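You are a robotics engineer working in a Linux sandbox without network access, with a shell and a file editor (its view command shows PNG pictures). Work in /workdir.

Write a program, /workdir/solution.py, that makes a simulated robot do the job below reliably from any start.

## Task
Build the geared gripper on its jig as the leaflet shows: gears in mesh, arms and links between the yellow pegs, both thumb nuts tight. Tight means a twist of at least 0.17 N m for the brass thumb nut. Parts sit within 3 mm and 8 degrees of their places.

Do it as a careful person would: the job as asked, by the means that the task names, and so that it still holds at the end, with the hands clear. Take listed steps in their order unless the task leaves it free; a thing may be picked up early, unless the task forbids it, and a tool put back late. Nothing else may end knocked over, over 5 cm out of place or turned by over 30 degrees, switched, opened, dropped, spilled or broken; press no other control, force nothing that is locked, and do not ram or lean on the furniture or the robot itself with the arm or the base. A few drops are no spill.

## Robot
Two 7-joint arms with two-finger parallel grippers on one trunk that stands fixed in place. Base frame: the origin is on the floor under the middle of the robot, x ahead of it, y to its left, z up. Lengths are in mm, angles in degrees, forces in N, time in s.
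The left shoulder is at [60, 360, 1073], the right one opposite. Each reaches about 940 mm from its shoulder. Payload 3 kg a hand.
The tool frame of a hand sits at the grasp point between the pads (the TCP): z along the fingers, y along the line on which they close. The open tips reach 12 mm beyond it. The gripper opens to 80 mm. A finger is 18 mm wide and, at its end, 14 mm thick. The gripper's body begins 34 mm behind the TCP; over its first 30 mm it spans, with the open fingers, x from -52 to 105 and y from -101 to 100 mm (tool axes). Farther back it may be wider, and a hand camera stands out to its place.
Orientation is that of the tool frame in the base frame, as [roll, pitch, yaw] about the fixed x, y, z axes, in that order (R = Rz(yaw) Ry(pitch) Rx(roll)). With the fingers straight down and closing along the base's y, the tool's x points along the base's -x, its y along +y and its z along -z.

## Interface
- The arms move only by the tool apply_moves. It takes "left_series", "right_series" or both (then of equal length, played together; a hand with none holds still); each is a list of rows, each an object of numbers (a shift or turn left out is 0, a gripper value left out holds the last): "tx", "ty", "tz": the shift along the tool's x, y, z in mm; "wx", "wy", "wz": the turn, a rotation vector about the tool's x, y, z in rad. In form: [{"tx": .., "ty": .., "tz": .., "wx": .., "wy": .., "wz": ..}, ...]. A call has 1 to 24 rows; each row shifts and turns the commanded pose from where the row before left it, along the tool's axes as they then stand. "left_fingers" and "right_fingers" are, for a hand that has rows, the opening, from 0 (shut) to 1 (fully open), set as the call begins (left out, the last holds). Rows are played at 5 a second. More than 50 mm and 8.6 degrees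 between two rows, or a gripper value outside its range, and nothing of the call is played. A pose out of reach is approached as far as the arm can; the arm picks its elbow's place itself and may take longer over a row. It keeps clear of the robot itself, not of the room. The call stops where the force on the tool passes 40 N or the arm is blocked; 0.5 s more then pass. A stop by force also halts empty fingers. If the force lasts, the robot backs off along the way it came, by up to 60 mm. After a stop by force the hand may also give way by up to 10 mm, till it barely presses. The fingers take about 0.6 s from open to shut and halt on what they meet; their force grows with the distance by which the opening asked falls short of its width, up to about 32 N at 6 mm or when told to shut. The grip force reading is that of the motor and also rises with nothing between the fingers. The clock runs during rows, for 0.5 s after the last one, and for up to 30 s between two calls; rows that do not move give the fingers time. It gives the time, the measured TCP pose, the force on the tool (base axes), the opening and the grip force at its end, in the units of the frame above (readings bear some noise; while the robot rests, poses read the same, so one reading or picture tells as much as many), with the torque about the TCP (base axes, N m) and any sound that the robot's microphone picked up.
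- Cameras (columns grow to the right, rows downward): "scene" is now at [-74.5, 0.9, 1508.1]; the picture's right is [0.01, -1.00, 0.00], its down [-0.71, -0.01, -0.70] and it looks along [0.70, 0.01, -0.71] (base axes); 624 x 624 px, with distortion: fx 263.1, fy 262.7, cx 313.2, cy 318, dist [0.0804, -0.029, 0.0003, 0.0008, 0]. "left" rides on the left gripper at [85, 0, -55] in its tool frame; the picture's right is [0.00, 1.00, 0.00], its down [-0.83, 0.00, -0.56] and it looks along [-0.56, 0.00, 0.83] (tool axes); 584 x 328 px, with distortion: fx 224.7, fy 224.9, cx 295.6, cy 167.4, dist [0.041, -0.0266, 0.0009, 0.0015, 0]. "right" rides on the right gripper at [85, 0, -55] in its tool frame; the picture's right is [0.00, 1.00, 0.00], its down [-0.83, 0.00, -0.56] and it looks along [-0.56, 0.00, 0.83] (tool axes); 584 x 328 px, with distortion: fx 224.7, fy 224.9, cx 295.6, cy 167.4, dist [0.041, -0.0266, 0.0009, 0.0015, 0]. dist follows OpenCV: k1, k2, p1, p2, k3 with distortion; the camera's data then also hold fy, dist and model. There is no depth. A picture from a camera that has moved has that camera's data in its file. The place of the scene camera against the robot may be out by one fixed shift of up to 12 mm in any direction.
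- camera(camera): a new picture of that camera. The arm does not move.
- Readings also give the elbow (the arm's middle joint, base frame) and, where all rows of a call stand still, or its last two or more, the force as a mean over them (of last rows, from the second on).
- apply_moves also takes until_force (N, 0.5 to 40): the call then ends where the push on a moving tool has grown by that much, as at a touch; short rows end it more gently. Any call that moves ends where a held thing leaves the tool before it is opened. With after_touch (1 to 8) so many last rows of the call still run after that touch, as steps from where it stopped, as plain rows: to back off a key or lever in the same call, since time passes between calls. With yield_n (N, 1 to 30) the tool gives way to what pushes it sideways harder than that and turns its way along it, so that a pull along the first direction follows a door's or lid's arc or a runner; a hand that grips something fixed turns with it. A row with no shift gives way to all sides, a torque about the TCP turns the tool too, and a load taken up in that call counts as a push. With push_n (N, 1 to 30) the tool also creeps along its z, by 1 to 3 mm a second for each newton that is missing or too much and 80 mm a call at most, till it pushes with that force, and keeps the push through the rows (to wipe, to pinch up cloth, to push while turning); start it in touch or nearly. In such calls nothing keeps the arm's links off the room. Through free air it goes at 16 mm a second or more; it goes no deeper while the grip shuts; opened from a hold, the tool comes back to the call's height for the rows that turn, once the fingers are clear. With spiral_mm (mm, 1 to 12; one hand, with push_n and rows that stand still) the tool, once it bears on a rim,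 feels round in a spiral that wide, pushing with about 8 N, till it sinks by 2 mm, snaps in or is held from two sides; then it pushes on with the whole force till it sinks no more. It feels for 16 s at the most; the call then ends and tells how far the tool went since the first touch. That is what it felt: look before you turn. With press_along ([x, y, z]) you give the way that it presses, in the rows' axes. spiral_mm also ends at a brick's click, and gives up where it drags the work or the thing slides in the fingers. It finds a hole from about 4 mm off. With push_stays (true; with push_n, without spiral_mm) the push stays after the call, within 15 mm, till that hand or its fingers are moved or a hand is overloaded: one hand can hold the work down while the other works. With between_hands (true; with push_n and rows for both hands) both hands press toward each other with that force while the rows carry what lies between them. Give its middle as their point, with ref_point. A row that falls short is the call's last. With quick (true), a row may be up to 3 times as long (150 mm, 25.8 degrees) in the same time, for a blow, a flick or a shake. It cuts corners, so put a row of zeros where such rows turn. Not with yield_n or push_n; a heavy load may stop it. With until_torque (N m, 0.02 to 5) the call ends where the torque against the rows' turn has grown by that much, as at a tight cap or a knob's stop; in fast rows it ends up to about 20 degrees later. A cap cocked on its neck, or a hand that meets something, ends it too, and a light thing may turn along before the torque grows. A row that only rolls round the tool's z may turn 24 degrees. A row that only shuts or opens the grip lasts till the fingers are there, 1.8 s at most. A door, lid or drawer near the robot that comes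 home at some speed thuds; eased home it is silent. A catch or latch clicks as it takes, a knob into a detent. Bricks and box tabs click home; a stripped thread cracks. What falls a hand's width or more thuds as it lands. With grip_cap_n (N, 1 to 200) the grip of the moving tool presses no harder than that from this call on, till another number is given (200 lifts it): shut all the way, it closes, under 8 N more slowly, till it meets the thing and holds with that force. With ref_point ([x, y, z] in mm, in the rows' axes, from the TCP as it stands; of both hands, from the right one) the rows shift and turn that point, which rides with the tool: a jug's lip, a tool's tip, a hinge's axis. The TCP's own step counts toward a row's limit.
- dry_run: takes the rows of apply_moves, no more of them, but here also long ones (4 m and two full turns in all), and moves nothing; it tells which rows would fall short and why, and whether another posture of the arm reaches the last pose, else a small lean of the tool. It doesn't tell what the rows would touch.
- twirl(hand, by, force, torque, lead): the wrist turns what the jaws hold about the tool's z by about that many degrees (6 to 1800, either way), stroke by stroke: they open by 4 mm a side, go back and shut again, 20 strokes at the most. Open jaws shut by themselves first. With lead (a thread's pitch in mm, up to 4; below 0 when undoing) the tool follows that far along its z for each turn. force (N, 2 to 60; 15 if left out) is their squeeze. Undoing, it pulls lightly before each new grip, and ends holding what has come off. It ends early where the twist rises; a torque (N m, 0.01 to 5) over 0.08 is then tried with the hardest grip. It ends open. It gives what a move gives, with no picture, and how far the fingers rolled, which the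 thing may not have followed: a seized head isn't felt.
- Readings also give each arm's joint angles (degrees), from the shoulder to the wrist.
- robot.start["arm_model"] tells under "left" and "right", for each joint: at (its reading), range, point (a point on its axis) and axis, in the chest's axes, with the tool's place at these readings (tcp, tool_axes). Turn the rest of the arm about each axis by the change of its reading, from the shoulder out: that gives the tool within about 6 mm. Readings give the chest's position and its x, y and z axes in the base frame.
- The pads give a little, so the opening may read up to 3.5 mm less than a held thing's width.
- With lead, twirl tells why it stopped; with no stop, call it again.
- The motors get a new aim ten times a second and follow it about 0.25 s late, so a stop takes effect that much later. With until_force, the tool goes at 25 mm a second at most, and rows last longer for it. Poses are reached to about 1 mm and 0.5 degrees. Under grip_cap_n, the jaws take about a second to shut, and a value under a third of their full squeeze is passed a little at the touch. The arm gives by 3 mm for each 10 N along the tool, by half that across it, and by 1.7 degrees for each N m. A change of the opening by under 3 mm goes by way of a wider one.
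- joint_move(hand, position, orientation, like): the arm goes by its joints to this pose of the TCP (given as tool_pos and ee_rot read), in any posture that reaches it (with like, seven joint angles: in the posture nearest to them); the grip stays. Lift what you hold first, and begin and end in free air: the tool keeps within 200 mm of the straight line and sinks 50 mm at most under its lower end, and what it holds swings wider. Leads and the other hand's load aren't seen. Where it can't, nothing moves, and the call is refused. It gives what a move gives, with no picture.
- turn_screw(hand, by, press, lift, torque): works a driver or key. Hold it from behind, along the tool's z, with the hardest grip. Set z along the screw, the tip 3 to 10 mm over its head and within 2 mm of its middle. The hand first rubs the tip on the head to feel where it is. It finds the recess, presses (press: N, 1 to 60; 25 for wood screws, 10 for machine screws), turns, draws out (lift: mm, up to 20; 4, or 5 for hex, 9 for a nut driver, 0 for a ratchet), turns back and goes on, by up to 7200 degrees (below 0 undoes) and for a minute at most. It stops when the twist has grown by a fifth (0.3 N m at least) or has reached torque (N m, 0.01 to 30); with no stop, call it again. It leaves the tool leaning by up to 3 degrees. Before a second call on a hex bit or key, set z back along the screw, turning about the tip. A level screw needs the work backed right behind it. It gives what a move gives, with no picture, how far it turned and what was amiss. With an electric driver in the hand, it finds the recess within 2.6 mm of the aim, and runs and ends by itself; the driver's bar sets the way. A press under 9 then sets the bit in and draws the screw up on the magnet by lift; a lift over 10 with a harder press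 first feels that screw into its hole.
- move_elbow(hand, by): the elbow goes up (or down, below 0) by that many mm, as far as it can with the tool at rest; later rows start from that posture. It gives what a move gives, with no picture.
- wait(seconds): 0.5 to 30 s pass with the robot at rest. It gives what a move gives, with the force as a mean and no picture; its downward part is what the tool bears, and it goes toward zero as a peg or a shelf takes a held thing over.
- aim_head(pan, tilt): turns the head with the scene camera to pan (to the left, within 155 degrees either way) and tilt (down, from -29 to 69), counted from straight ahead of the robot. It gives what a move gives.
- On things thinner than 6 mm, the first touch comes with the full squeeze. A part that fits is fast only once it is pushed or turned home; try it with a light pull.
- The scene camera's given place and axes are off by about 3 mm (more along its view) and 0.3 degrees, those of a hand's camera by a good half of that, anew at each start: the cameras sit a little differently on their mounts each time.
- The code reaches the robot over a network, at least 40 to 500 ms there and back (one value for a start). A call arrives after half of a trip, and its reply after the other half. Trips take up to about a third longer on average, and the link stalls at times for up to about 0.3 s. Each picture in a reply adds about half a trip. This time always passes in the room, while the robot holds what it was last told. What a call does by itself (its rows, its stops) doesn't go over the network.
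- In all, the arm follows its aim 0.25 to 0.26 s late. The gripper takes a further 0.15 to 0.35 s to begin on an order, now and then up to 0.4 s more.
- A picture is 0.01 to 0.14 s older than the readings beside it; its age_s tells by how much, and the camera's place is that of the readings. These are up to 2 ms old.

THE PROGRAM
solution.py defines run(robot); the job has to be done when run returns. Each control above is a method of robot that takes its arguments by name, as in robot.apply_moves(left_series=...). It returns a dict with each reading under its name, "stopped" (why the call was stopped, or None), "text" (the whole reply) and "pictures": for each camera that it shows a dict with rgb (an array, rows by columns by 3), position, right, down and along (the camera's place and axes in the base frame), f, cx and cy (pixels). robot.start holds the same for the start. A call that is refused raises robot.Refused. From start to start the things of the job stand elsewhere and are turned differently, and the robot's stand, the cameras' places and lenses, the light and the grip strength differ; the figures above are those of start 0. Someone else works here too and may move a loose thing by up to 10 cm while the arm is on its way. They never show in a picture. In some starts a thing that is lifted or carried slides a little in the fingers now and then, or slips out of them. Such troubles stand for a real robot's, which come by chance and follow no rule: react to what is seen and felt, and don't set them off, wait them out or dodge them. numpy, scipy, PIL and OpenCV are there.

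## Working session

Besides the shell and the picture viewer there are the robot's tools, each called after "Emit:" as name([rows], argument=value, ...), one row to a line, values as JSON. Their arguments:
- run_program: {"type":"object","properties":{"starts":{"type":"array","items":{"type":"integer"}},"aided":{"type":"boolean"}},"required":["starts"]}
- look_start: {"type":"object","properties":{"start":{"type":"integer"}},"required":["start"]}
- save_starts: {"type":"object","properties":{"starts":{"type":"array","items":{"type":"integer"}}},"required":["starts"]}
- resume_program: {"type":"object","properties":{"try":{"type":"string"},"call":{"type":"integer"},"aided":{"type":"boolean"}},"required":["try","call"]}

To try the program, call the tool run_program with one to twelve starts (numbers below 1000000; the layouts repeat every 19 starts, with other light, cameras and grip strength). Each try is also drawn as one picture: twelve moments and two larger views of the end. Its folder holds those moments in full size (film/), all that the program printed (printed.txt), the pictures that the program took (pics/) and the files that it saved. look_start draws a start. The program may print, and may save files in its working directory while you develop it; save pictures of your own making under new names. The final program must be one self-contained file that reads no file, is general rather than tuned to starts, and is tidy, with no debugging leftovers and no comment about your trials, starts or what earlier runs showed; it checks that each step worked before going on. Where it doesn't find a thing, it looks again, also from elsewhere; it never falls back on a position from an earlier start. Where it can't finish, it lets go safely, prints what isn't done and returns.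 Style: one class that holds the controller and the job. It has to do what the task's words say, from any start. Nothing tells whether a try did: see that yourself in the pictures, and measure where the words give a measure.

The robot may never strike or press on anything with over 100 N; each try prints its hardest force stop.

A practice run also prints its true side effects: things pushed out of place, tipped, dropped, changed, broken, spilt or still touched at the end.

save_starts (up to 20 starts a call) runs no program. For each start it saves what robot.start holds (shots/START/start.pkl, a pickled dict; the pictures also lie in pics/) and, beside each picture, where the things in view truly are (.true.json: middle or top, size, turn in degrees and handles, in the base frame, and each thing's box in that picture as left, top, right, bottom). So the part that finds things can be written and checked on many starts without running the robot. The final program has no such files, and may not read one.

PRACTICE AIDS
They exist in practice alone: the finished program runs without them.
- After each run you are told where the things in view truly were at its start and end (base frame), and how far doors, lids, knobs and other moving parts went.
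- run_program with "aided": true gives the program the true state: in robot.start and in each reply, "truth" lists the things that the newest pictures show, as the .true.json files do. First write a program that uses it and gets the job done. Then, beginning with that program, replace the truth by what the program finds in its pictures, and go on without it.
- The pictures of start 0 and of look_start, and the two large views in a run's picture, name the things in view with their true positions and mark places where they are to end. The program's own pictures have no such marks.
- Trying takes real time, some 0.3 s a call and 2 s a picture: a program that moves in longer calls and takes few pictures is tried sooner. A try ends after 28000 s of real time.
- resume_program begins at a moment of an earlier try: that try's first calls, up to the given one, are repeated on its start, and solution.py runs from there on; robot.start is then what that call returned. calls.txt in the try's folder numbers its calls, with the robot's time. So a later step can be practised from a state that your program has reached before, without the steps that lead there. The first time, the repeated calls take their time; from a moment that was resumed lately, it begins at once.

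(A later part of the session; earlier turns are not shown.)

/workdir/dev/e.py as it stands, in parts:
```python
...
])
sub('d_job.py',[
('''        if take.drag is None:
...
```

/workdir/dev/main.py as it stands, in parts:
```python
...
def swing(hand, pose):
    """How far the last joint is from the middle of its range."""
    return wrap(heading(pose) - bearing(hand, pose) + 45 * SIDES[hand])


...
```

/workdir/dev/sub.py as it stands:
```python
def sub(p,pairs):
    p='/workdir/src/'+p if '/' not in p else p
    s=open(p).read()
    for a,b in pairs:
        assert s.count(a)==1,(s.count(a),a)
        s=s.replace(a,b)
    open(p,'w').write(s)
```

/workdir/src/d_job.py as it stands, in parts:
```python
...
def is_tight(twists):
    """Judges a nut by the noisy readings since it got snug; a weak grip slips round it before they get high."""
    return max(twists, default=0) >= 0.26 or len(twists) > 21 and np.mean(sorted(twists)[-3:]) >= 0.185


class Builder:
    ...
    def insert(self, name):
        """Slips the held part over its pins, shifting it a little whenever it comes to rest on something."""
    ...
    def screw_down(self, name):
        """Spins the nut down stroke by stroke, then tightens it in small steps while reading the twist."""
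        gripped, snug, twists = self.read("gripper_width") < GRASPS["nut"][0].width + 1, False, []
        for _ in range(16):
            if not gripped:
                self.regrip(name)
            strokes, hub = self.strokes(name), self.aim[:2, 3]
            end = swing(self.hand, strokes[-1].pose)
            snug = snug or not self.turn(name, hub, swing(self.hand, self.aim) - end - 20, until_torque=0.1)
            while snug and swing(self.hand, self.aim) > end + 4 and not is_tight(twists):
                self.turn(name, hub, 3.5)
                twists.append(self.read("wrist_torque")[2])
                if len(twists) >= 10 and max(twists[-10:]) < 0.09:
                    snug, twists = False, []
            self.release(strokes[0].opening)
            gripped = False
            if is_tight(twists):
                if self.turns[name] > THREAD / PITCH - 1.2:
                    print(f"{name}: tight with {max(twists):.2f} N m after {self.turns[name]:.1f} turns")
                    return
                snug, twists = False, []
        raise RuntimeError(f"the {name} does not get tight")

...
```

```bash
cd /workdir; cat dev/sc7.py; cat dev/z_debug.py; cat dev/mk.sh dev/sc.sh; ls runs | tail -30; cat runs/038_start70/printed.txt | cut -c1-400 | head -60
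```

```text
def scenario(b):
    b.use('left'); b.get_ready('left'); b.survey('nut')
    def yaw(tag):
        b.look(); t=[t for t in b.truth if t['name']=='brass thumb nut']; t=min(t,key=lambda t:norm(np.array(t['centre'][:2])-b.pose()[:2,3]))
        _log('X nut yaw',t['yaw'],'hand %.0f z %.1f'%(heading(b.pose()),b.pose()[2,3]),'grip',b.read('gripper_force'),'w',b.read('gripper_width'),'jig',_truth(b,'jig')[0][:2],tag)
    def spin(name):
        take=b.pick(name); b.mount(name)
        for k in range(14):
            if k: b.regrip(name)
            strokes,hub=b.strokes(name),b.aim[:2,3]; end=swing(b.hand,strokes[-1].pose)
            snug=not b.turn(name,hub,swing(b.hand,b.aim)-end-20,until_torque=0.1)
            if snug: return strokes[0].opening
            b.release(strokes[0].opening)
    def steps(tag,n=18,a=3.5,hub=None):
        T=[];W=[]; hub=b.aim[:2,3] if hub is None else hub
        for k in range(n): b.turn(name,hub,a); T.append(round(100*b.read('wrist_torque')[2])); W.append(round(10*b.read('gripper_width'))-230)
        yaw(f'{tag} T {T} W {W}')
    def again(shift=frame()):
        b.release(op); b.regrip(name); hub=b.aim[:2,3]
        if shift is not None and norm(shift[:3,3])>0: b.release(op); b.lower(b.aim@shift,2,8); b.play([{}],opening=0)
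        return hub
    name='front nut'; op=spin(name); yaw('snug')
    for k in range(5): steps('first',2)
    steps('standard',12)
    again(); steps('regripped')
    for tq in (0.17,0.19,0.21,0.23):
        again(); b.state=b.robot.twirl(hand=b.hand,by=70,force=60,torque=tq,lead=1); b.aim=b.pose(); yaw(f'twirl {tq} {b.state["stopped"]}')
    again(frame(z=-4)); steps('4 deeper')
    again(frame(z=-9)); steps('9 deeper')
    hub=again(frame(5,0,-3)); steps('5 ahead',hub=hub)
    again(frame(z=-3)); b.follow([b.aim@frame(yaw=-t) for t in np.arange(0,139,23.)]); yaw('fast')
    for k in range(6):
        b.release(op+14); b.follow([b.aim,b.aim@frame(yaw=5)],opening=0,rest=4)
    yaw('impacts')
    b.release(40); b.go(raised(b.pose(),60))
    b.use('right'); b.play([{}],opening=0); b.play([{}]*3); _log('X right grip',b.read('gripper_force'))
    b.hand='left'; b.play([{}],opening=0); b.play([{}]*3); _log('X left grip',b.read('gripper_force'))


# ======== development tracing ========
import traceback, time as _time, pickle as _pk
np.set_printoptions(precision=2, suppress=True, linewidth=200)
def _vec(p):
    return np.r_[p[:3, 3], Rotation.from_matrix(p[:3, :3]).as_euler('xyz', degrees=True)[::-1]].round(2).tolist()
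_B = [None]; _N = [0]; _FITLOG = [False]
def _log(*a): print(f"[{_B[0].state['time_s']:6.1f} #{_N[0]}]", *a)
def _wrap(name, before=None, after=None, fitlog=False):
    old = getattr(Builder, name)
    def new(self, *a, **k):
        _B[0] = self
        if before: before(self, *a, **k)
        keep = _FITLOG[0]; _FITLOG[0] = name if fitlog else False
        try: r = old(self, *a, **k)
        finally: _FITLOG[0] = keep
        if after: after(self, r, *a, **k)
        return r
    setattr(Builder, name, new)
_fit = fit
def fit(views, things, *a, **k):
    r = _fit(views, things, *a, **k)
    if _FITLOG[0]: _log('   fit', _FITLOG[0], things[0].kind, 'q %.2f' % r[1], _vec(inv(things[0].pose) @ r[0]))
    return r
def _truth(self, kind):
    n = {'link': 'straight link', 'pinion': 'drive pinion', 'cover': 'cover plate', 'nut': 'brass thumb nut', 'jig': 'gripper jig'}.get(kind, kind)
    return [(t['centre'], t['yaw'], t['tilt']) for t in getattr(self, 'truth', []) if t['name'] == n]
class _Spy:
    def __init__(s, r): s.r = r; s.start = r.start; s.Refused = r.Refused
    def __getattr__(s, n):
        def call(**k):
            _N[0] += 1; o = getattr(s.r, n)(**k)
            if n == 'camera':
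                if 'truth' in o: _B[0].truth = o['truth']
                b = _B[0]
                _SHOTS.append(dict(n=_N[0], hand=b.hand, pic={k: v for k, v in o['pictures'][b.hand].items() if k != 'rgb'}, truth=o.get('truth'), cor=b.correction[b.hand], gains=b.gains[b.hand], width=float(b.read('gripper_width')),
                                   jig=None if b.jig is None else b.jig.pose.copy(), mounted=dict(b.mounted), loose=[(p.kind, p.pose) for p in b.loose], held=(b.held.kind, getattr(b.held, 'offset', None)) if b.held else None))
            else:
                h = _B[0].hand
                extra = [l for l in o['text'].split('\n') if l.strip() and not l.startswith(('stops so far', 'left_', 'right_', 'chest', 'head', 'time', 'truth')) and 'allow a turn' not in l]
                if o['stopped'] or extra: _log('   reply', 'TOUCH' if 'as much as was asked' in str(o['stopped']) else 'TORQUE' if 'torque grew' in str(o['stopped']) else o['stopped'], [e[:160] for e in extra if e[:30] not in str(o['stopped']) and str(o['stopped'])[:30] not in e], o[h + '_tool_pos'], 'F', o[h + '_force'], 'T', o[h + '_wrist_torque'])
            return o
        return call
_SHOTS = []
_wrap('__init__')
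_wrap('look')
_wrap('feel_height', after=lambda s, r: _log('jig', _vec(s.jig.pose)))
_wrap('calibrate', after=lambda s, r: _log('cal', s.hand, _vec(s.correction[s.hand]), 'jig', _vec(s.jig.pose)))
_wrap('scan', after=lambda s, r, anew=None: _log('scan', s.hand, ' '.join(f"{p.kind}{'*' * int(p.fresh)}({middle(p)[0]:.0f},{middle(p)[1]:.0f},{heading(p.pose):.0f})" for p in s.loose)))
_wrap('plan', after=lambda s, r, name: _log('plan', name, r.part.kind, r.hand, 'grasp', _vec(r.grasp.pose), 'at', _vec(r.stance.pose), 'cost %.1f' % r.cost, 'open', r.stance.opening, 'direct' if r.onward is None else 'VIA TABLE' if r.drag is None else 'DRAG'))
_wrap('measure_hold', after=lambda s, r, h, *a: _log('held', h.kind, h.width, _vec(h.offset), 'ref', _vec(h.reference)), fitlog=True)
_wrap('check_hold', after=lambda s, r, *a: _log('hold', 'SLID' if s.held.offset is not s.held.first else 'same', _vec(s.held.offset), _truth(s, s.held.kind)), fitlog=True)
_wrap('locate_jig', fitlog=True)
_wrap('bring_over', after=lambda s, r, name: _log('over', name, 'err', ((s.pose() @ s.held.offset)[:2, 3] - s.seat(name)[:2, 3]), 'lift %.1f' % r.lift, 'open', r.opening))
_wrap('release', before=lambda s, o: _log('release', _vec(s.pose()), 'F', s.read('force'), 'w', s.read('gripper_width')))
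_wrap('verify', after=lambda s, r, name: _log('verified', name, _vec(inv(SEATS[name].pose) @ s.mounted[name])))
_wrap('inspect', fitlog=True, after=lambda s, r: _log('inspected', list(r)))
_wrap('drag', before=lambda s, t: _log('drag', t.part.kind, _vec(t.drag)))
_wrap('turn', after=lambda s, r, *a, **k: _log('turn %.2f' % s.turns[a[0]], 'z %.1f' % s.pose()[2, 3], 'F', s.read('force'), 'T', s.read('wrist_torque')))
_wrap('travel', after=lambda s, r, *a, **k: _log('   joints', s.hand, _vec(s.pose())[:4], s.read('joint angles').tolist(), 'elbow', s.read('elbow').round().tolist()))
_wrap('park', after=lambda s, r: _log('   parked', s.hand, s.read('joint angles').tolist(), s.read('tool_pos').tolist()))
_wrap('hunt', before=lambda s, k, p: _log('HUNT', k, p.round().tolist()), after=lambda s, r, k, p: _log('HUNTED', k, r and _vec(r.pose), r and middle(r).round(), sorted(_truth(s, k), key=lambda t: norm(np.array(t[0][:2]) - p[:2]))[:1]))
_wrap('grip', before=lambda s, t: _log('grip', t.hand, t.part.kind, 'grasp', _vec(t.grasp.pose), 'at', _vec(t.stance.pose), 'open', t.stance.opening) if s.lost else None)
_wrap('put_down', before=lambda s, *a, **k: _log('put down'))
_wrap('recover', before=lambda s, *a: _log('RECOVER'))
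_run = run
def run(robot):
    t0 = _time.process_time()
    try: _run(_Spy(robot))
    except Exception: traceback.print_exc(file=__import__('sys').stdout)
    b = _B[0]; _log('cpu', _time.process_time() - t0)
    _pk.dump(dict(shots=_SHOTS, chart=b.chart and vars(b.chart)), open('dbg.pkl', 'wb'))
_print = print; _LOGF = open('log.txt', 'w')
def print(*a, **k):
    _print(*a, file=_LOGF, flush=True)
    if not str(a[0]).startswith('['): _print(*a)
#!/bin/bash
cd /workdir; cat src/[a-y]_*.py > solution.py
[ "$1" = final ] || cat dev/z_debug.py >> solution.py
python -c "import ast;ast.parse(open('solution.py').read())" && wc -l solution.py
#!/bin/bash
# sc.sh scenario.py : solution.py runs scenario(builder) instead of the job
/workdir/dev/mk.sh; cat /workdir/dev/$1 >> /workdir/solution.py; echo "def _run(spy): scenario(Builder(spy))" >> /workdir/solution.py
030_start45
030_start46
030_start47
030_start48
030_start49
030_start50
031_start51
031_start52
031_start53
031_start54
031_start55
031_start56
031_start57
031_start58
031_start59
031_start60
031_start61
031_start62
032_start63
032_start64
032_start65
032_start66
032_start67
032_start68
032_start69
032_start70
032_start71
032_start76
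038_start63
038_start70
Traceback (most recent call last):
  File "solution.py", line 1854, in run
    try: _run(_Spy(robot))
         ~~~~^^^^^^^^^^^^^
  File "solution.py", line 1899, in _run
    def _run(spy): scenario(Builder(spy))
                   ~~~~~~~~^^^^^^^^^^^^^^
  File "solution.py", line 1892, in scenario
    again(frame(z=-3)); b.follow([b.aim@frame(yaw=-t) for t in np.arange(0,139,23.)]); yaw('fast')
    ~~~~~^^^^^^^^^^^^^
  File "solution.py", line 1880, in again
    b.release(op); b.regrip(name); hub=b.aim[:2,3]
                   ~~~~~~~~^^^^^^
  File "solution.py", line 1711, in regrip
    raise RuntimeError(f"the fingers met something beside the {name}")
RuntimeError: the fingers met something beside the front nut
```

```bash
cd /workdir; for s in 70 63; do echo == $s; grep " X " runs/038_start$s/log.txt | cut -c1-420; done; grep -h "tight with" runs/03[12]*/printed.txt | sort | uniq -c | sort -k6 | head -50; grep -h -A12 "twirl" runs/038_start70/calls.txt | head -20
```

```text
== 70
[ 212.4 #120] X nut yaw -77.0 hand -2 z 794.1 grip 25.2 w 23.6 jig ([717.0, -60.0, 762.0], -90.0) snug
[ 214.1 #123] X nut yaw -83.0 hand -9 z 794.1 grip 25.5 w 23.6 jig ([717.0, -60.0, 762.0], -90.0) first T [11, 17] W [6, 6]
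[ 215.7 #126] X nut yaw -89.0 hand -16 z 794.1 grip 25.0 w 23.6 jig ([717.0, -60.0, 762.0], -90.0) first T [14, 16] W [6, 6]
[ 217.4 #129] X nut yaw -95.0 hand -22 z 794.0 grip 25.5 w 23.6 jig ([717.0, -60.0, 762.0], -90.0) first T [22, 25] W [6, 6]
[ 219.0 #132] X nut yaw -97.0 hand -29 z 794.0 grip 25.0 w 24.1 jig ([717.0, -60.0, 762.0], -90.0) first T [25, 15] W [6, 11]
[ 220.6 #135] X nut yaw -97.0 hand -37 z 794.0 grip 25.0 w 24.5 jig ([717.0, -60.0, 762.0], -90.0) first T [14, 12] W [14, 15]
[ 229.7 #148] X nut yaw -97.0 hand -79 z 794.2 grip 25.0 w 23.7 jig ([717.0, -60.0, 762.0], -90.0) standard T [5, 2, -2, 6, 22, 21, 19, 15, 13, 9, 0, -5] W [15, 11, 6, 7, 7, 10, 12, 13, 13, 12, 12, 7]
[ 249.7 #173] X nut yaw -97.0 hand -1 z 793.8 grip 24.8 w 24.2 jig ([717.0, -60.0, 762.0], -90.0) regripped T [22, 8, 11, 4, 1, -6, 17, 29, 18, 18, 9, 7, 1, -9, 8, 23, 20, 21] W [10, 11, 11, 10, 8, 9, 9, 9, 12, 11, 11, 11, 10, 9, 8, 8, 11, 12]
[ 267.6 #181] X nut yaw -97.0 hand 60 z 794.4 grip 0.0 w 37.9 jig ([717.0, -60.0, 762.0], -90.0) twirl 0.17 the twist at the wrist rose to the torque asked for
[ 285.3 #189] X nut yaw -97.0 hand 60 z 793.3 grip 0.1 w 38.4 jig ([717.0, -60.0, 762.0], -90.0) twirl 0.19 the twist at the wrist rose to the torque asked for
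[ 304.0 #197] X nut yaw -97.0 hand 37 z 794.2 grip 0.1 w 37.6 jig ([717.0, -60.0, 762.0], -90.0) twirl 0.21 the twist at the wrist rose to the torque asked for
[ 322.9 #205] X nut yaw -97.0 hand 35 z 794.4 grip 0.1 w 37.6 jig ([717.0, -60.0, 762.0], -90.0) twirl 0.23 the twist at the wrist rose to the torque asked for
[ 345.0 #233] X nut yaw -97.0 hand -1 z 789.6 grip 24.6 w 23.8 jig ([716.0, -60.0, 762.0], -90.0) 4 deeper T [17, 12, 14, 10, -2, -4, 21, 23, 14, 10, 10, 10, 8, 1, 9, 26, 28, 19] W [14, 11, 11, 13, 13, 5, 7, 7, 11, 12, 13, 13, 10, 7, 5, 5, 6, 8]
[ 368.3 #261] X nut yaw -97.0 hand -1 z 787.6 grip 24.5 w 24.4 jig ([717.0, -60.0, 762.0], -90.0) 9 deeper T [27, 16, 13, 5, 2, -3, 22, 28, 22, 19, 17, 14, 10, 6, 3, 21, 20, 18] W [12, 13, 13, 12, 11, 8, 7, 8, 14, 15, 16, 16, 14, 9, 10, 11, 11, 14]
[ 391.9 #289] X nut yaw -94.0 hand 2 z 792.3 grip 19.3 w 0.0 jig ([703.0, -61.0, 762.0], -89.0) 5 ahead T [16, 12, 4, 1, -8, 16, 19, 21, 25, 26, 14, 18, 22, 23, 8, -2, 1, 0] W [15, 10, 11, 10, 7, 8, 8, 9, 12, 9, 8, 3, 2, 2, -229, -230, -230, -230]
== 63
[ 220.6 #117] X nut yaw 166.0 hand -3 z 795.4 grip 22.8 w 23.4 jig ([666.0, -10.0, 762.0], -90.0) snug
[ 222.6 #120] X nut yaw 160.0 hand -9 z 795.5 grip 22.8 w 23.3 jig ([666.0, -10.0, 762.0], -90.0) first T [23, 27] W [3, 3]
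[ 224.5 #123] X nut yaw 153.0 hand -16 z 795.5 grip 22.5 w 23.5 jig ([666.0, -10.0, 762.0], -90.0) first T [24, 22] W [3, 5]
[ 226.6 #126] X nut yaw 153.0 hand -23 z 795.4 grip 22.8 w 24.3 jig ([666.0, -10.0, 762.0], -90.0) first T [19, 10] W [6, 13]
[ 228.6 #129] X nut yaw 153.0 hand -30 z 795.5 grip 22.9 w 24.0 jig ([666.0, -10.0, 762.0], -90.0) first T [10, 6] W [12, 10]
[ 230.5 #132] X nut yaw 153.0 hand -38 z 795.5 grip 23.0 w 23.8 jig ([666.0, -10.0, 762.0], -90.0) first T [9, 2] W [9, 8]
[ 241.0 #145] X nut yaw 153.0 hand -79 z 795.4 grip 23.4 w 23.8 jig ([666.0, -10.0, 762.0], -90.0) standard T [13, 13, 22, 10, 11, 16, 7, 5, 6, 18, 22, 19] W [7, 7, 7, 9, 10, 10, 9, 8, 6, 6, 7, 8]
[ 263.6 #170] X nut yaw 153.0 hand 0 z 794.3 grip 23.0 w 24.4 jig ([666.0, -10.0, 762.0], -90.0) regripped T [5, 1, 3, 9, 23, 16, 18, 17, 12, 7, 3, -1, 13, 22, 19, 19, 12, 6] W [12, 11, 9, 8, 8, 8, 10, 11, 11, 11, 9, 9, 9, 9, 10, 13, 13, 14]
[ 283.3 #178] X nut yaw 153.0 hand 47 z 794.1 grip 0.1 w 38.2 jig ([666.0, -10.0, 762.0], -90.0) twirl 0.17 the twist at the wrist rose to the torque asked for
[ 302.1 #186] X nut yaw 153.0 hand 47 z 794.7 grip 0.0 w 38.4 jig ([666.0, -10.0, 762.0], -90.0) twirl 0.19 the twist at the wrist rose to the torque asked for
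[ 321.2 #194] X nut yaw 153.0 hand 46 z 793.9 grip 0.1 w 38.9 jig ([666.0, -10.0, 762.0], -90.0) twirl 0.21 the twist at the wrist rose to the torque asked for
[ 340.3 #202] X nut yaw 153.0 hand 45 z 793.6 grip 0.0 w 38.9 jig ([666.0, -10.0, 762.0], -90.0) twirl 0.23 the twist at the wrist rose to the torque asked for
[ 364.8 #230] X nut yaw 153.0 hand 0 z 789.7 grip 23.2 w 24.2 jig ([666.0, -10.0, 762.0], -90.0) 4 deeper T [12, 10, 1, 12, 20, 17, 17, 9, 10, 8, 4, -1, 15, 28, 12, 18, 13, 10] W [14, 12, 8, 7, 7, 9, 16, 12, 12, 12, 8, 7, 7, 8, 13, 12, 12, 12]
[ 390.8 #258] X nut yaw 153.0 hand 0 z 787.8 grip 22.7 w 24.5 jig ([667.0, -10.0, 762.0], -90.0) 9 deeper T [7, 8, 1, 11, 28, 21, 14, 18, 8, 10, 3, 0, 22, 33, 19, 18, 8, 8] W [14, 13, 12, 11, 11, 13, 9, 10, 10, 10, 13, 11, 11, 11, 11, 15, 15, 15]
[ 419.9 #286] X nut yaw 159.0 hand -1 z 791.8 grip 22.8 w 23.7 jig ([660.0, -17.0, 762.0], -85.0) 5 ahead T [-1, 12, 26, 20, 19, 13, 6, 9, 3, -1, 16, 16, 20, 13, 14, 8, 1, -2] W [8, 7, 7, 12, 13, 12, 12, 9, 8, 11, 11, 11, 11, 12, 12, 13, 12, 7]
[ 432.1 #297] X nut yaw 158.0 hand -76 z 791.8 grip 22.6 w 24.2 jig ([660.0, -17.0, 762.0], -85.0) fast
[ 449.7 #310] X nut yaw 158.0 hand -46 z 791.6 grip 23.1 w 24.4 jig ([659.0, -17.0, 762.0], -85.0) impacts
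[ 461.4 #317] X right grip 18.0
[ 464.3 #319] X left grip 17.1
      1 front nut: tight with 0.19 N m after 6.3 turns
      1 rear nut: tight with 0.21 N m after 6.2 turns
      1 rear nut: tight with 0.22 N m after 6.2 turns
      1 front nut: tight with 0.23 N m after 6.2 turns
      1 rear nut: tight with 0.24 N m after 6.2 turns
      1 front nut: tight with 0.24 N m after 6.3 turns
      1 rear nut: tight with 0.25 N m after 6.2 turns
      2 front nut: tight with 0.26 N m after 6.1 turns
      2 rear nut: tight with 0.26 N m after 6.1 turns
      2 rear nut: tight with 0.26 N m after 6.2 turns
      1 front nut: tight with 0.27 N m after 6.1 turns
      3 rear nut: tight with 0.27 N m after 6.1 turns
      1 rear nut: tight with 0.27 N m after 6.2 turns
      4 rear nut: tight with 0.28 N m after 6.1 turns
      6 front nut: tight with 0.28 N m after 6.1 turns
      1 rear nut: tight with 0.29 N m after 6.1 turns
      2 front nut: tight with 0.29 N m after 6.1 turns
      1 front nut: tight with 0.29 N m after 6.2 turns
      3 rear nut: tight with 0.30 N m after 6.1 turns
      1 front nut: tight with 0.30 N m after 6.2 turns
      1 rear nut: tight with 0.31 N m after 6.2 turns
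      1 front nut: tight with 0.32 N m after 6.1 turns
      2 front nut: tight with 0.33 N m after 6.1 turns
      1 front nut: tight with 0.33 N m after 6.2 turns
      1 front nut: tight with 0.35 N m after 6.1 turns
180 267.6 s twirl
181 267.7 s camera
182 268.9 s apply_moves
183 269.9 s apply_moves
184 269.9 s camera
185 270.7 s apply_moves
186 271.5 s apply_moves
187 272.7 s apply_moves
188 285.3 s twirl
189 285.3 s camera
190 286.5 s apply_moves
191 287.5 s apply_moves
192 287.6 s camera
193 288.4 s apply_moves
194 289.1 s apply_moves
195 290.1 s apply_moves
196 304.0 s twirl
197 304.0 s camera
198 305.2 s apply_moves
199 306.4 s apply_moves
```

```bash
cd /workdir; grep -n "twist at the wrist" runs/038_start70/log.txt | cut -c1-600 | head; tail -80 runs/032_start70/calls.txt | cut -c1-200; cat runs/032_start70/printed.txt; ls runs/032_start70
```

```text
120:[ 255.3 #180]    reply the twist at the wrist rose to the torque asked for ['fingers rolled: 2.0', 'strokes: 2'] [702.3, -60.1, 794.7] F [-0.7, 0.1, 0.3] T [-0.02, -0.03, 0.02]
121:[ 267.6 #181] X nut yaw -97.0 hand 60 z 794.4 grip 0.0 w 37.9 jig ([717.0, -60.0, 762.0], -90.0) twirl 0.17 the twist at the wrist rose to the torque asked for
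124:[ 272.7 #188]    reply the twist at the wrist rose to the torque asked for ['fingers rolled: 2.0', 'strokes: 2'] [702.8, -59.9, 793.6] F [0.3, -0.1, 0.0] T [0.04, 0.01, 0.01]
125:[ 285.3 #189] X nut yaw -97.0 hand 60 z 793.3 grip 0.1 w 38.4 jig ([717.0, -60.0, 762.0], -90.0) twirl 0.19 the twist at the wrist rose to the torque asked for
128:[ 290.1 #196]    reply the twist at the wrist rose to the torque asked for ['fingers rolled: 23.0', 'strokes: 2'] [702.8, -59.8, 794.5] F [-0.5, -0.6, 0.1] T [0.01, 0.0, 0.02]
129:[ 304.0 #197] X nut yaw -97.0 hand 37 z 794.2 grip 0.1 w 37.6 jig ([717.0, -60.0, 762.0], -90.0) twirl 0.21 the twist at the wrist rose to the torque asked for
132:[ 309.2 #204]    reply the twist at the wrist rose to the torque asked for ['fingers rolled: 22.0', 'strokes: 2'] [702.3, -60.2, 794.7] F [-0.4, -0.8, -0.6] T [0.0, 0.01, 0.02]
133:[ 322.9 #205] X nut yaw -97.0 hand 35 z 794.4 grip 0.1 w 37.6 jig ([717.0, -60.0, 762.0], -90.0) twirl 0.23 the twist at the wrist rose to the torque asked for
473 740.0 s apply_moves
474 740.7 s apply_moves
475 741.9 s apply_moves
476 747.3 s apply_moves
477 751.9 s apply_moves
478 753.0 s apply_moves
479 756.2 s apply_moves
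480 756.2 s camera
481 757.3 s apply_moves
482 758.1 s apply_moves
483 759.2 s apply_moves
484 764.7 s apply_moves
485 769.2 s apply_moves
486 770.4 s apply_moves
487 773.5 s apply_moves
488 773.6 s camera
489 774.5 s apply_moves
490 775.2 s apply_moves
491 776.4 s apply_moves
492 781.8 s apply_moves
493 786.3 s apply_moves
494 787.9 s apply_moves
495 791.0 s apply_moves
496 791.1 s camera
497 792.0 s apply_moves
498 792.7 s apply_moves
499 793.9 s apply_moves
500 799.2 s apply_moves
501 803.8 s apply_moves
502 805.0 s apply_moves
503 808.1 s apply_moves
504 808.2 s camera
505 809.0 s apply_moves
506 809.8 s apply_moves
507 810.8 s apply_moves
508 816.1 s apply_moves
509 821.4 s apply_moves
510 823.3 s apply_moves
511 826.5 s apply_moves
512 826.5 s camera
513 827.4 s apply_moves
514 828.2 s apply_moves
515 829.3 s apply_moves
516 834.7 s apply_moves
517 839.2 s apply_moves
518 840.4 s apply_moves
519 843.6 s apply_moves
520 843.6 s camera
521 844.7 s apply_moves
522 845.4 s apply_moves
523 846.6 s apply_moves
524 850.7 s apply_moves
525 852.2 s apply_moves
526 853.8 s apply_moves
527 854.5 s apply_moves
528 855.2 s apply_moves
529 856.8 s apply_moves
530 857.5 s apply_moves
531 859.0 s apply_moves
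532 859.8 s apply_moves
533 860.5 s apply_moves
534 861.2 s apply_moves
535 862.0 s apply_moves
536 862.8 s apply_moves
537 863.5 s apply_moves
538 864.3 s apply_moves
539 865.0 s apply_moves
540 865.8 s apply_moves
541 866.5 s apply_moves
542 867.3 s apply_moves
543 868.0 s apply_moves
544 868.8 s apply_moves
545 869.5 s apply_moves
546 870.3 s apply_moves
547 872.5 s apply_moves
548 873.6 s apply_moves
549 874.4 s apply_moves
550 875.9 s apply_moves
551 879.9 s apply_moves
552 880.7 s move_elbow
front nut: tight with 0.19 N m after 6.3 turns
rear nut: tight with 0.21 N m after 6.2 turns
the gripper is built
calls.txt
film
film.png
pics
printed.txt
solution.py
```

```bash
cd /workdir; grep -n -i "nut" src/a_shapes.py src/c_space.py | head -30; grep -n "^TIP\|^PAD\|TIP,\|COVER_SEAT" src/a_shapes.py src/c_space.py | head; sed -n 1,140p src/a_shapes.py
```

```text
src/a_shapes.py:178:    "nut": [prism("brass", disc(0, 0, 12.5), 4.5, 15, [(0, 0, 3.0)]), pin(0, 0, 0, 4.5, 6.0, "collar")],
src/a_shapes.py:181:SYMMETRY = {"pinion": 45, "nut": 15}
src/c_space.py:193:    "nut": grasps(0, 0, [0], 25.0, tips=7.5, pitches=[0]),
src/c_space.py:214:    "nut": [(0, 0, [0], 25.0, 2.5, 11, 0)],
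src/c_space.py:236:ACROSS = {"pinion": (21, 105), "nut": (9.75, 180)}
src/c_space.py:269:           "cover": (0, 0, 8, (0, 20), [0]), "nut": (0, 0, 15, [0], (0, 3, 6, 9))}
src/a_shapes.py:144:JIG_HEIGHT, COVER_SEAT, THICKNESS = 17.8, 8.3, 8.0
src/c_space.py:5:OPEN, TIP, PAD = 80.0, 12.0, 8.0
"""Builds the geared gripper on its jig.

Lengths are in mm and angles in degrees; a pose is a 4x4 matrix.  A hand's pose has its
origin at the TCP, x away from the hand camera, y along the closing line and z up the fingers.
"""
from contextlib import suppress
from functools import lru_cache, partial
from itertools import groupby, product
from types import SimpleNamespace as Record

import cv2
import numpy as np
from numpy.linalg import inv, norm
from scipy import ndimage
from scipy.spatial import KDTree
from scipy.spatial.transform import Rotation

# ---------------------------------------------------------------- geometry


def frame(x=0.0, y=0.0, z=0.0, yaw=0.0, pitch=0.0, roll=0.0):
    pose = np.eye(4)
    pose[:3, :3] = Rotation.from_euler("xyz", [roll, pitch, yaw], degrees=True).as_matrix()
    pose[:3, 3] = x, y, z
    return pose


def moved(pose, points):
    return np.asarray(points, float) @ pose[:3, :3].T + pose[:3, 3]


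def raised(pose, by):
    return frame(z=by) @ pose


def heading(pose):
    return np.degrees(np.arctan2(pose[1, 0], pose[0, 0]))


def lean(pose):
    return np.degrees(np.arccos(np.clip(pose[2, 2], -1, 1)))


def wrap(angle, period=360.0):
    return (angle + period / 2) % period - period / 2


def near(pose, other, distance, angle):
    turn = np.degrees(np.arccos(np.clip((np.sum(pose[:3, :3] * other[:3, :3]) - 1) / 2, -1, 1)))
    return norm(pose[:3, 3] - other[:3, 3]) < distance and turn < angle


def between(start, end, share):
    step = inv(start) @ end
    step[:3, :3] = Rotation.from_rotvec(share * Rotation.from_matrix(step[:3, :3]).as_rotvec()).as_matrix()
    step[:3, 3] *= share
    return start @ step


def polar(radius, angle):
    angle = np.radians(angle)
    return np.stack([radius * np.cos(angle), radius * np.sin(angle)], -1)


def at_height(points, z):
    return np.concatenate([points, np.zeros(points.shape[:-1] + (1,)) + np.asarray(z)[..., None]], -1)


def solve(errors, values, spread, tolerance):
    """Robust least squares; spread tells how far from zero each value is likely to be."""
    for _ in range(2):
        rest = errors(values)
        slopes = np.stack([(errors(values + nudge) - rest) / 0.01 for nudge in 0.01 * np.eye(len(values))], 1)
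        step, prior = np.zeros(len(values)), np.asarray(spread, float) ** -2
        for _ in range(6):
            weighted = slopes.T / (1 + ((rest + slopes @ step) / tolerance) ** 2)
            step = -np.linalg.solve(weighted @ slopes + np.diag(prior), weighted @ rest + prior * values)
        values = values + step
    return values


# ---------------------------------------------------------------- shapes: each is a list of prisms


def disc(x, y, radius, corners=24):
    return polar(radius, np.arange(corners) * 360 / corners) + (x, y)


def box(x0, x1, y0, y1):
    (x0, x1), (y0, y1) = sorted((x0, x1)), sorted((y0, y1))
    return np.array([(x0, y0), (x1, y0), (x1, y1), (x0, y1)], float)


def hull(*outlines):
    return cv2.convexHull(np.vstack(outlines).astype(np.float32))[:, 0].astype(float)


def bar(start, end, radius):
    return hull(disc(*start, radius), disc(*end, radius))


def cog(flank, angles):
    """Outline of a gear; flank lists (radius, half width) of a tooth from root to tip."""
    tooth = np.array([(r, -w) for r, w in flank] + list(flank[::-1]))
    return np.vstack([moved(frame(yaw=a), at_height(tooth, 0))[:, :2] for a in angles])


def prism(colour, outline, low, high, holes=()):
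    """A prism, with points and outward normals spread along its outline and its holes."""
    rings = [outline] + [disc(*hole)[::-1] for hole in holes]
    points, normals, inner = [], [], []
    for number, ring in enumerate(rings):
        for a, b in zip(ring, np.roll(ring, -1, 0)):
            count = max(1, round(norm(b - a) / 2))
            points += [a + (b - a) * (k + 0.5) / count for k in range(count)]
            normals += [np.array([b[1] - a[1], a[0] - b[0], 0]) / norm(b - a)] * count
            inner += [number > 0] * count
    levels = np.linspace(low, high, int(np.ceil((high - low) / 2)) + 1)
    return Record(colour=colour, outline=outline, low=low, high=high,
                  slices=np.array([at_height(np.vstack(rings), z) for z in levels]),
                  ends=np.cumsum([0] + [len(ring) for ring in rings]),
                  points=np.array(points), normals=np.array(normals), inner=np.array(inner))


def joined(*solids):
    """Prisms as one shape, without the edge points where one runs into another."""
    for solid in solids:
        probes = solid.points + 0.5 * solid.normals[:, :2]
        covers = [other.outline.astype(np.float32) for other in solids
                  if other is not solid and other.low < solid.high <= other.high]
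        keep = [all(cv2.pointPolygonTest(cover, tuple(probe), False) < 0 for cover in covers) for probe in probes]
        solid.points, solid.normals, solid.inner = solid.points[keep], solid.normals[keep], solid.inner[keep]
    return list(solids)


def pin(x, y, low, high, radius=2.6, colour="steel"):
    return prism(colour, disc(x, y, radius, 10), low, high)


ARM, ARM_ANGLE, JAW_SPAN, JAW_SLANT = 44.6, 37.5, (33.75, -11), 18.05
```

```bash
cd /workdir; cat > /tmp/ed.py <<'EOF'
import sys; sys.path.insert(0,'/workdir/dev')
from sub import sub
sub('d_job.py',[
('''    """Judges a nut by the noisy readings since it got snug; a weak grip slips round it before they get high."""
    return max(twists, default=0) >= 0.26 or len(twists) > 21 and np.mean(sorted(twists)[-3:]) >= 0.185
''','''    """Judges a nut by the noisy readings since it got snug; a weak grip slips round it before they get high."""
    return any(len(twists) >= count and np.mean(sorted(twists)[-highest:]) >= least
               for count, highest, least in ((1, 1, 0.26), (20, 3, 0.225), (60, 6, 0.19)))
'''),
('''        for _ in range(16):
            if not gripped:''','''        for _ in range(18):
            if not gripped:'''),
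('''            while snug and swing(self.hand, self.aim) > end + 4 and not is_tight(twists):
''','''            end = max(end + 4, swing(self.hand, self.aim) - 72)
            while snug and swing(self.hand, self.aim) > end and not is_tight(twists):
'''),
])
EOF
python /tmp/ed.py; dev/mk.sh; awk 'length>120' src/*.py | head; cat dev/load.py | head -60
```

```text
1863 solution.py
import pickle,glob,sys,time
src=''.join(open(f).read() for f in sorted(glob.glob('/workdir/src/[a-y]_*.py')))
open('/workdir/dev/main.py','w').write(src)
from main import *
import main
def campose(pic,cal=np.zeros(6)):
    T=np.eye(4); T[:3,:3]=Rotation.from_matrix(np.array([pic['right'],pic['down'],pic['along']]).T).as_matrix(); T[:3,3]=pic['position']; return T@frame(*cal)
MOUNT=np.eye(4); MOUNT[:3,:3]=Rotation.from_matrix(np.array([[0,1,0],[.827,0,.5622],[.5622,0,-.827]]).T).as_matrix(); MOUNT[:3,3]=(-85,0,55)
def mkview(s,cal=np.zeros(6)):
    w=s['read'][s['hand']+'_gripper_width']; H=campose(s['pic'])@inv(MOUNT)
    return make_view(s['pic'],1,campose(s['pic'],cal),[Record(shape=fingers(w),pose=H)])
def shots(run): return {s['tag']:s for s in pickle.load(open(f'/workdir/runs/{run}/shots.pkl','rb'))}
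def tpose(t):
    n=t['name']; x,y,z=t['centre']; a=t.get('yaw',0)
    if n=='gear arm': return thing('gear arm',frame(x,y,740,a)@frame(-14.3))
    if n=='straight link': return thing('link',frame(x,y,740,a)@frame(-22.3))
    if n=='cover plate': return thing('cover',frame(x,y,740,a+90)@frame(.85))
    if n=='brass thumb nut': return thing('nut',frame(x,y,740,a))
    if n=='drive pinion': return thing('pinion',frame(x,y,740,a))
    if n=='left jaw': return thing('left jaw',frame(x,y,740,a+90)@frame(-37.6,13.3))
    if n=='right jaw': return thing('right jaw',frame(x,y,740,a+90)@frame(-37.6,-13.3))
    if n=='gripper jig': return thing('jig',frame(x,y,757.8,a+90)@frame(-35))
def draw(view,things,sc=4,pad=14,others=(),size=None):
    P,E,N,n=trace(view,things,others,2)
    allp=np.vstack([moved(t.pose,at_height(s.outline,z)) for t in things for s in t.shape for z in (s.low,s.high)]); u=project(view,allp)
    x0,y0=np.clip(u.min(0)-pad,0,(570,315)).astype(int); x1,y1=np.clip(u.max(0)+pad,10,600).astype(int)
    im=cv2.resize(np.clip(view.rgb[y0:y1,x0:x1]*1.3,0,255).astype(np.uint8),None,fx=sc,fy=sc,interpolation=cv2.INTER_CUBIC)
    f=lambda p:np.round(((p-[x0,y0]+.5)*sc-.5)).astype(np.int32)
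    for t in list(things)+view.occluders:
        for s in t.shape:
            for r in [s.slices[0][a:b,:2] for a,b in zip(s.ends,s.ends[1:])]: cv2.polylines(im,[f(project(view,moved(t.pose,at_height(r,s.high))))],True,(0,255,255),1)
            cv2.polylines(im,[f(project(view,moved(t.pose,at_height(s.outline,s.low))))],True,(0,90,255),1)
    for e in f(E): cv2.circle(im,tuple(map(int,e)),1,(255,0,0),-1)
    return im[::-1,::-1]
def sheet(fn,ims,W=1560):
    rows=[[]];w=0
    for i in ims:
        i=i[:,:W]
        if w+i.shape[1]>W: rows.append([]); w=0
        rows[-1].append(i); w+=i.shape[1]
    out=[]
    for r in rows:
        h=max(i.shape[0] for i in r); r=np.hstack([np.pad(i,((0,h-i.shape[0]),(0,0),(0,0))) for i in r]); out.append(np.pad(r,((0,0),(0,W-r.shape[1]),(0,0))))
    cv2.imwrite(fn,np.vstack(out)[...,::-1])
np.set_printoptions(precision=2,suppress=True,linewidth=170)

def dbg(run):
    run=sorted(glob.glob(f'/workdir/runs/{run}*'))[0] if '/' not in run else run
    D=pickle.load(open(run+'/dbg.pkl','rb')); out={}
    F=sorted([f for f in glob.glob(run+'/pics/*.png') if not f.split('/')[-1].startswith('000')],key=lambda f:int(f.split('/')[-1].split('_')[0]))
    for s,f in zip(D['shots'],F):
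        s['file']=f; out[s['n']]=s
    return out
def dview(s):
    p=dict(s['pic']); p['rgb']=cv2.imread(s['file'])[...,::-1]; c=camera_pose(p); H=c@inv(CAMERA)
    v=make_view(p,s.get('gains',1),c@s['cor'],[Record(shape=fingers(s['width']),pose=H)]); v.hand=H
    v.jig=thing('jig',s['jig']) if s['jig'] is not None else None
    v.mounted={n:thing(SEATS[n].kind,s['jig']@q) for n,q in s['mounted'].items()}; v.loose=[thing(*l) for l in s['loose']]
    v.held=thing(s['held'][0],H@s['held'][1]) if s['held'] and s['held'][1] is not None else None
    return v
```

```bash
cd /workdir; sed -n 60,100p dev/load.py; cat dev/c5.py; sed -n 1,120p src/b_vision.py; ls shots | head -5; ls shots | wc -l; nproc
```

```text
    return v
def full(v,sc=1.3): return cv2.resize(np.clip(v.rgb*1.2,0,255).astype(np.uint8)[::-1,::-1],None,fx=sc,fy=sc,interpolation=cv2.INTER_CUBIC)

def builder(run,n=None):
    run=sorted(glob.glob(f'/workdir/runs/{run}*'))[0]
    D=pickle.load(open(run+'/dbg.pkl','rb')); s=[x for x in D['shots'] if n is None or x['n']<=n][-1]
    b=Builder.__new__(Builder); b.chart=Record(**D['chart']); b.hand=s['hand']; b.jig=thing('jig',s['jig']); b.mounted=dict(s['mounted'])
    b.loose=[thing(*l) for l in s['loose']]; b.held=None; b.done=set(); b.misses=[]; b.lost=[]; b.aim=camera_pose(s['pic'])@inv(CAMERA); b.pose=lambda:b.aim
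    return b
def relief_img(b,sc=1):
    r=b.relief(); h=r.heights-b.chart.table
    im=cv2.applyColorMap((np.clip(h,0,200)**.5*18).astype(np.uint8),cv2.COLORMAP_TURBO)[...,::-1].copy()
    im=im.transpose(1,0,2)[::-1,::-1]
    return np.ascontiguousarray(im[60:560,150:1130])

def rechart(b,run,upto=10**6):
    b.chart=make_chart(thing('jig',frame(*(b.chart.ground[0,0]+(340,640)),b.chart.table+JIG_HEIGHT)))
    for n,s in dbg(run).items():
        if 10<n<=upto and (n>22 and s['hand']=='left' or n>46):
            v=dview(s)
            if v.held is None: carve(b.chart,v,[v.jig,*v.mounted.values(),*v.loose])

import json
def pics(run,hand='[lr]*'):
    run=sorted(glob.glob(f'/workdir/runs/{run}'))[0] if '/' not in run else run
    return sorted(glob.glob(f'{run}/pics/*_{hand}.png'),key=lambda f:int(f.split('/')[-1].split('_')[0]))
def fpic(f):
    p=json.load(open(f[:-3]+'json')); p['rgb']=cv2.imread(f)[...,::-1]; return p
from load import *
def view(f,g,reddish,tf=None):
    p=fpic(f); c=camera_pose(p)
    if tf: p['rgb']=tf(p['rgb'])
    v=make_view(p,g,c,[Record(shape=fingers(80),pose=c@inv(CAMERA))])
    if not reddish: v.masks['reddish']=v.masks['red']
    return v
cyan=lambda rgb:np.clip(255*(rgb/255*[.9,1,1.06])**.92,0,255).astype(np.uint8)
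for run in sorted(glob.glob('/workdir/runs/032*')):
    L=pics(run,'left'); jig=spot_jig(view(L[2],white_balance(fpic(L[0])['rgb']),1)).pose; jig[2,3]=757.8
    for h in ('left','right'):
        F=pics(run,h); C=F[4:9] if h=='left' else F[5:10] if run.endswith('71') else F[1:6]; out=[]
        for wb,rd,tf in ((0,0,None),(1,0,None),(1,1,None),(1,1,cyan)):
            r0=fpic(F[0])['rgb']; g=white_balance(tf(r0) if tf else r0) if wb else 1
            V=[view(f,g,rd,tf) for f in C]; fits=[fit([v],[thing('jig',jig)],(),(30,30,10,30,0,0),spans=(9,5,3,2)) for v in V]
            cor,J,q=adjust_camera(V,[f[0] for f in fits],jig); out.append((min(f[1] for f in fits),q,cor[:3,3],J[:2,3]))
        print(run[-2:],h,' | '.join('%.2f %.2f d%.2f j%.2f'%(o[0],o[1],norm(o[2]-out[0][2]),norm(o[3]-out[0][3])) for o in out),out[2][3])
# ---------------------------------------------------------------- vision

# Logarithms of red over green and of blue over green.
HUES = {"table": (-0.67, 0.22), "blue": (-0.75, 0.75), "neutral": (0.0, 0.03), "green": (-0.24, -0.62),
        "brass": (0.25, -1.0), "pink": (0.49, 0.13), "red": (0.92, 0.22)}
# Logarithm of the brightness over that of the table.
SHADES = {"black": (-9, 0.25), "dark": (-9, -0.45), "grey": (-0.35, 0.6), "white": (0.5, 9)}
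# What falls off across the upper edge of a thing of this colour; for the last two, across its whole outline.
CONTRASTS = {"green": lambda r, g, b: g, "white": lambda r, g, b: g, "brass": lambda r, g, b: r,
             "pink": lambda r, g, b: 0.6 * r + 0.4 * b, "red": lambda r, g, b: r - g,
             "black": lambda *rgb: -np.ptp(rgb, axis=0), "brassy": lambda r, g, b: (r + g) / 2 - b}
FLAT = 30, 30, 0, 30, 0, 0
# The share of its edges that must be found for a thing to count as seen.
SURE = {"jig": 0.5, "gear arm": 0.65, "link": 0.7, "pinion": 0.42, "left jaw": 0.6, "right jaw": 0.6,
        "cover": 0.65, "nut": 0.6}


def camera_pose(picture):
    pose, axes = frame(*picture["position"]), [picture[axis] for axis in ("right", "down", "along")]
    pose[:3, :3] = Rotation.from_matrix(np.transpose(axes)).as_matrix()
    return pose


def smooth_log(rgb):
    return np.log(cv2.GaussianBlur(rgb.astype(np.float32), (0, 0), 0.8) + 1)


def white_balance(rgb):
    """The gains that take a camera's colour cast away, as told by all that is nearly grey in a wide view."""
    log = smooth_log(rgb)
    tints = log - log[..., 1:2]
    grey = (norm(tints, axis=2) < 0.25) & (rgb.min(2) > 30) & (rgb.max(2) < 235)
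    return np.exp(-np.median(tints[grey], 0)) if grey.mean() > 0.05 else np.ones(3)


def make_view(picture, gains, pose, occluders):
    """A picture, taken by a camera at pose, with a mask for each colour."""
    rgb = (picture["rgb"] * gains).astype(np.float32)
    log = smooth_log(rgb)
    hue = np.argmin([np.hypot(log[..., 0] - log[..., 1] - red, log[..., 2] - log[..., 1] - blue)
                     for red, blue in HUES.values()], axis=0)
    masks = {name: hue == number for number, name in enumerate(HUES)}
    shade = log[..., 1] - np.median(log[..., 1][masks["table"]] if masks["table"].any() else log[..., 1])
    masks.update({name: masks["neutral"] & (low < shade) & (shade < high) for name, (low, high) in SHADES.items()})
    masks["blackish"] = grown(masks["black"], 2)
    masks["reddish"] = grown(masks["red"], 2) & (masks["red"] | masks["pink"])
    masks["brassy"] = grown(masks["brass"], 1) | masks["green"] & (shade < 0)
    masks["lit table"] = masks["table"] & (np.abs(shade) < 0.55)
    return Record(rgb=rgb, pose=pose, occluders=list(occluders), masks=masks, dist=picture["dist"],
                  focal=np.array([picture["f"], picture["fy"]]), centre=np.array([picture["cx"], picture["cy"]]))


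def project(view, points):
    local = (points - view.pose[:3, 3]) @ view.pose[:3, :3]
    depth = np.maximum(local[..., 2:], norm(local[..., :2], axis=-1, keepdims=True) / 20 + 1e-6)
    x, y = np.moveaxis(local[..., :2] / depth, -1, 0)
    k1, k2, p1, p2, _ = view.dist
    square = np.minimum(x * x + y * y, 3.0)
    radial = 1 + k1 * square + k2 * square ** 2
    lens = [x * radial + 2 * p1 * x * y + p2 * (square + 2 * x * x),
            y * radial + 2 * p2 * x * y + p1 * (square + 2 * y * y)]
    return np.stack(lens, -1) * view.focal + view.centre


def sample(image, pixels, outside=0.0, method=cv2.INTER_LINEAR):
    where = np.asarray(pixels, np.float32).reshape(len(pixels), -1, 2)
    values = cv2.remap(image.astype(np.float32, copy=False), where, None, method, borderValue=outside)
    return values.reshape(pixels.shape[:-1])


def paint(things, to_pixels, size, value):
    """Draws things slice by slice from below; value(thing, prism, height) gives each slice's shade."""
    slices = []
    for item in things:
        for solid in item.shape:
            points = moved(item.pose, solid.slices)
            pixels = np.round(8 * to_pixels(points)).astype(np.int32)
            slices += [(height, item, solid, rings) for height, rings in zip(points[..., 2].max(1), pixels)]
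    image = np.zeros(size, np.float32)
    for height, item, solid, rings in sorted(slices, key=lambda entry: entry[0]):
        polygons = [rings[start:end] for start, end in zip(solid.ends, solid.ends[1:])]
        cv2.fillPoly(image, polygons, float(value(item, solid, height)), shift=3)
    return image


def outline_mask(view, things):
    return paint(things, partial(project, view), view.rgb.shape[:2], lambda *_: 1) > 0


def askew(item):
    """Whether a thing leans so much that only its outline shows well; bright brass mirrors its surroundings."""
    return abs(lean(item.pose) - 90) < (75 if item.kind == "nut" else 40)


def trace(view, things, others, span):
    """Finds the edges of things within span pixels of where they are expected.

    Gives the edge points, their places and normals in the picture, and how many should have shown.
    """
    colours = list(CONTRASTS)
    own = {id(item) for item in things}

    def label(item, solid, _):
        return (colours + ["steel", solid.colour]).index(solid.colour) + 1 + 10 * (id(item) in own)

    labels = paint(things + list(others) + view.occluders, partial(project, view), view.rgb.shape[:2], label)
    steps = np.arange(-span - 2, span + 2.1, 0.5)
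    found, expected = [(np.zeros((0, 3)), np.zeros((0, 2)), np.zeros((0, 2)))], 0
    for item, solid in [(item, solid) for item in things for solid in item.shape if solid.colour in colours]:
        eye = moved(inv(item.pose), view.pose[:3, 3])
        front, back = (solid.high, solid.low) if eye[2] > solid.low else (solid.low, solid.high)
        side_shows = np.sum((eye[:2] - solid.points) * solid.normals[:, :2], 1) > 0
        tone = "brassy" if solid.colour == "brass" and askew(item) else solid.colour
        whole = tone == "black" or askew(item)
        local = at_height(solid.points, np.where(side_shows & whole, back, front))
        points = moved(item.pose, local)
        pixels = project(view, points)
        along = project(view, moved(item.pose, local + 0.2 * np.cross((0, 0, 1), solid.normals))) - pixels
        along /= norm(along, axis=1, keepdims=True) + 1e-9
        out = along[:, ::-1] * (1, -1)
0
1
10
1000
1001
119
2
```

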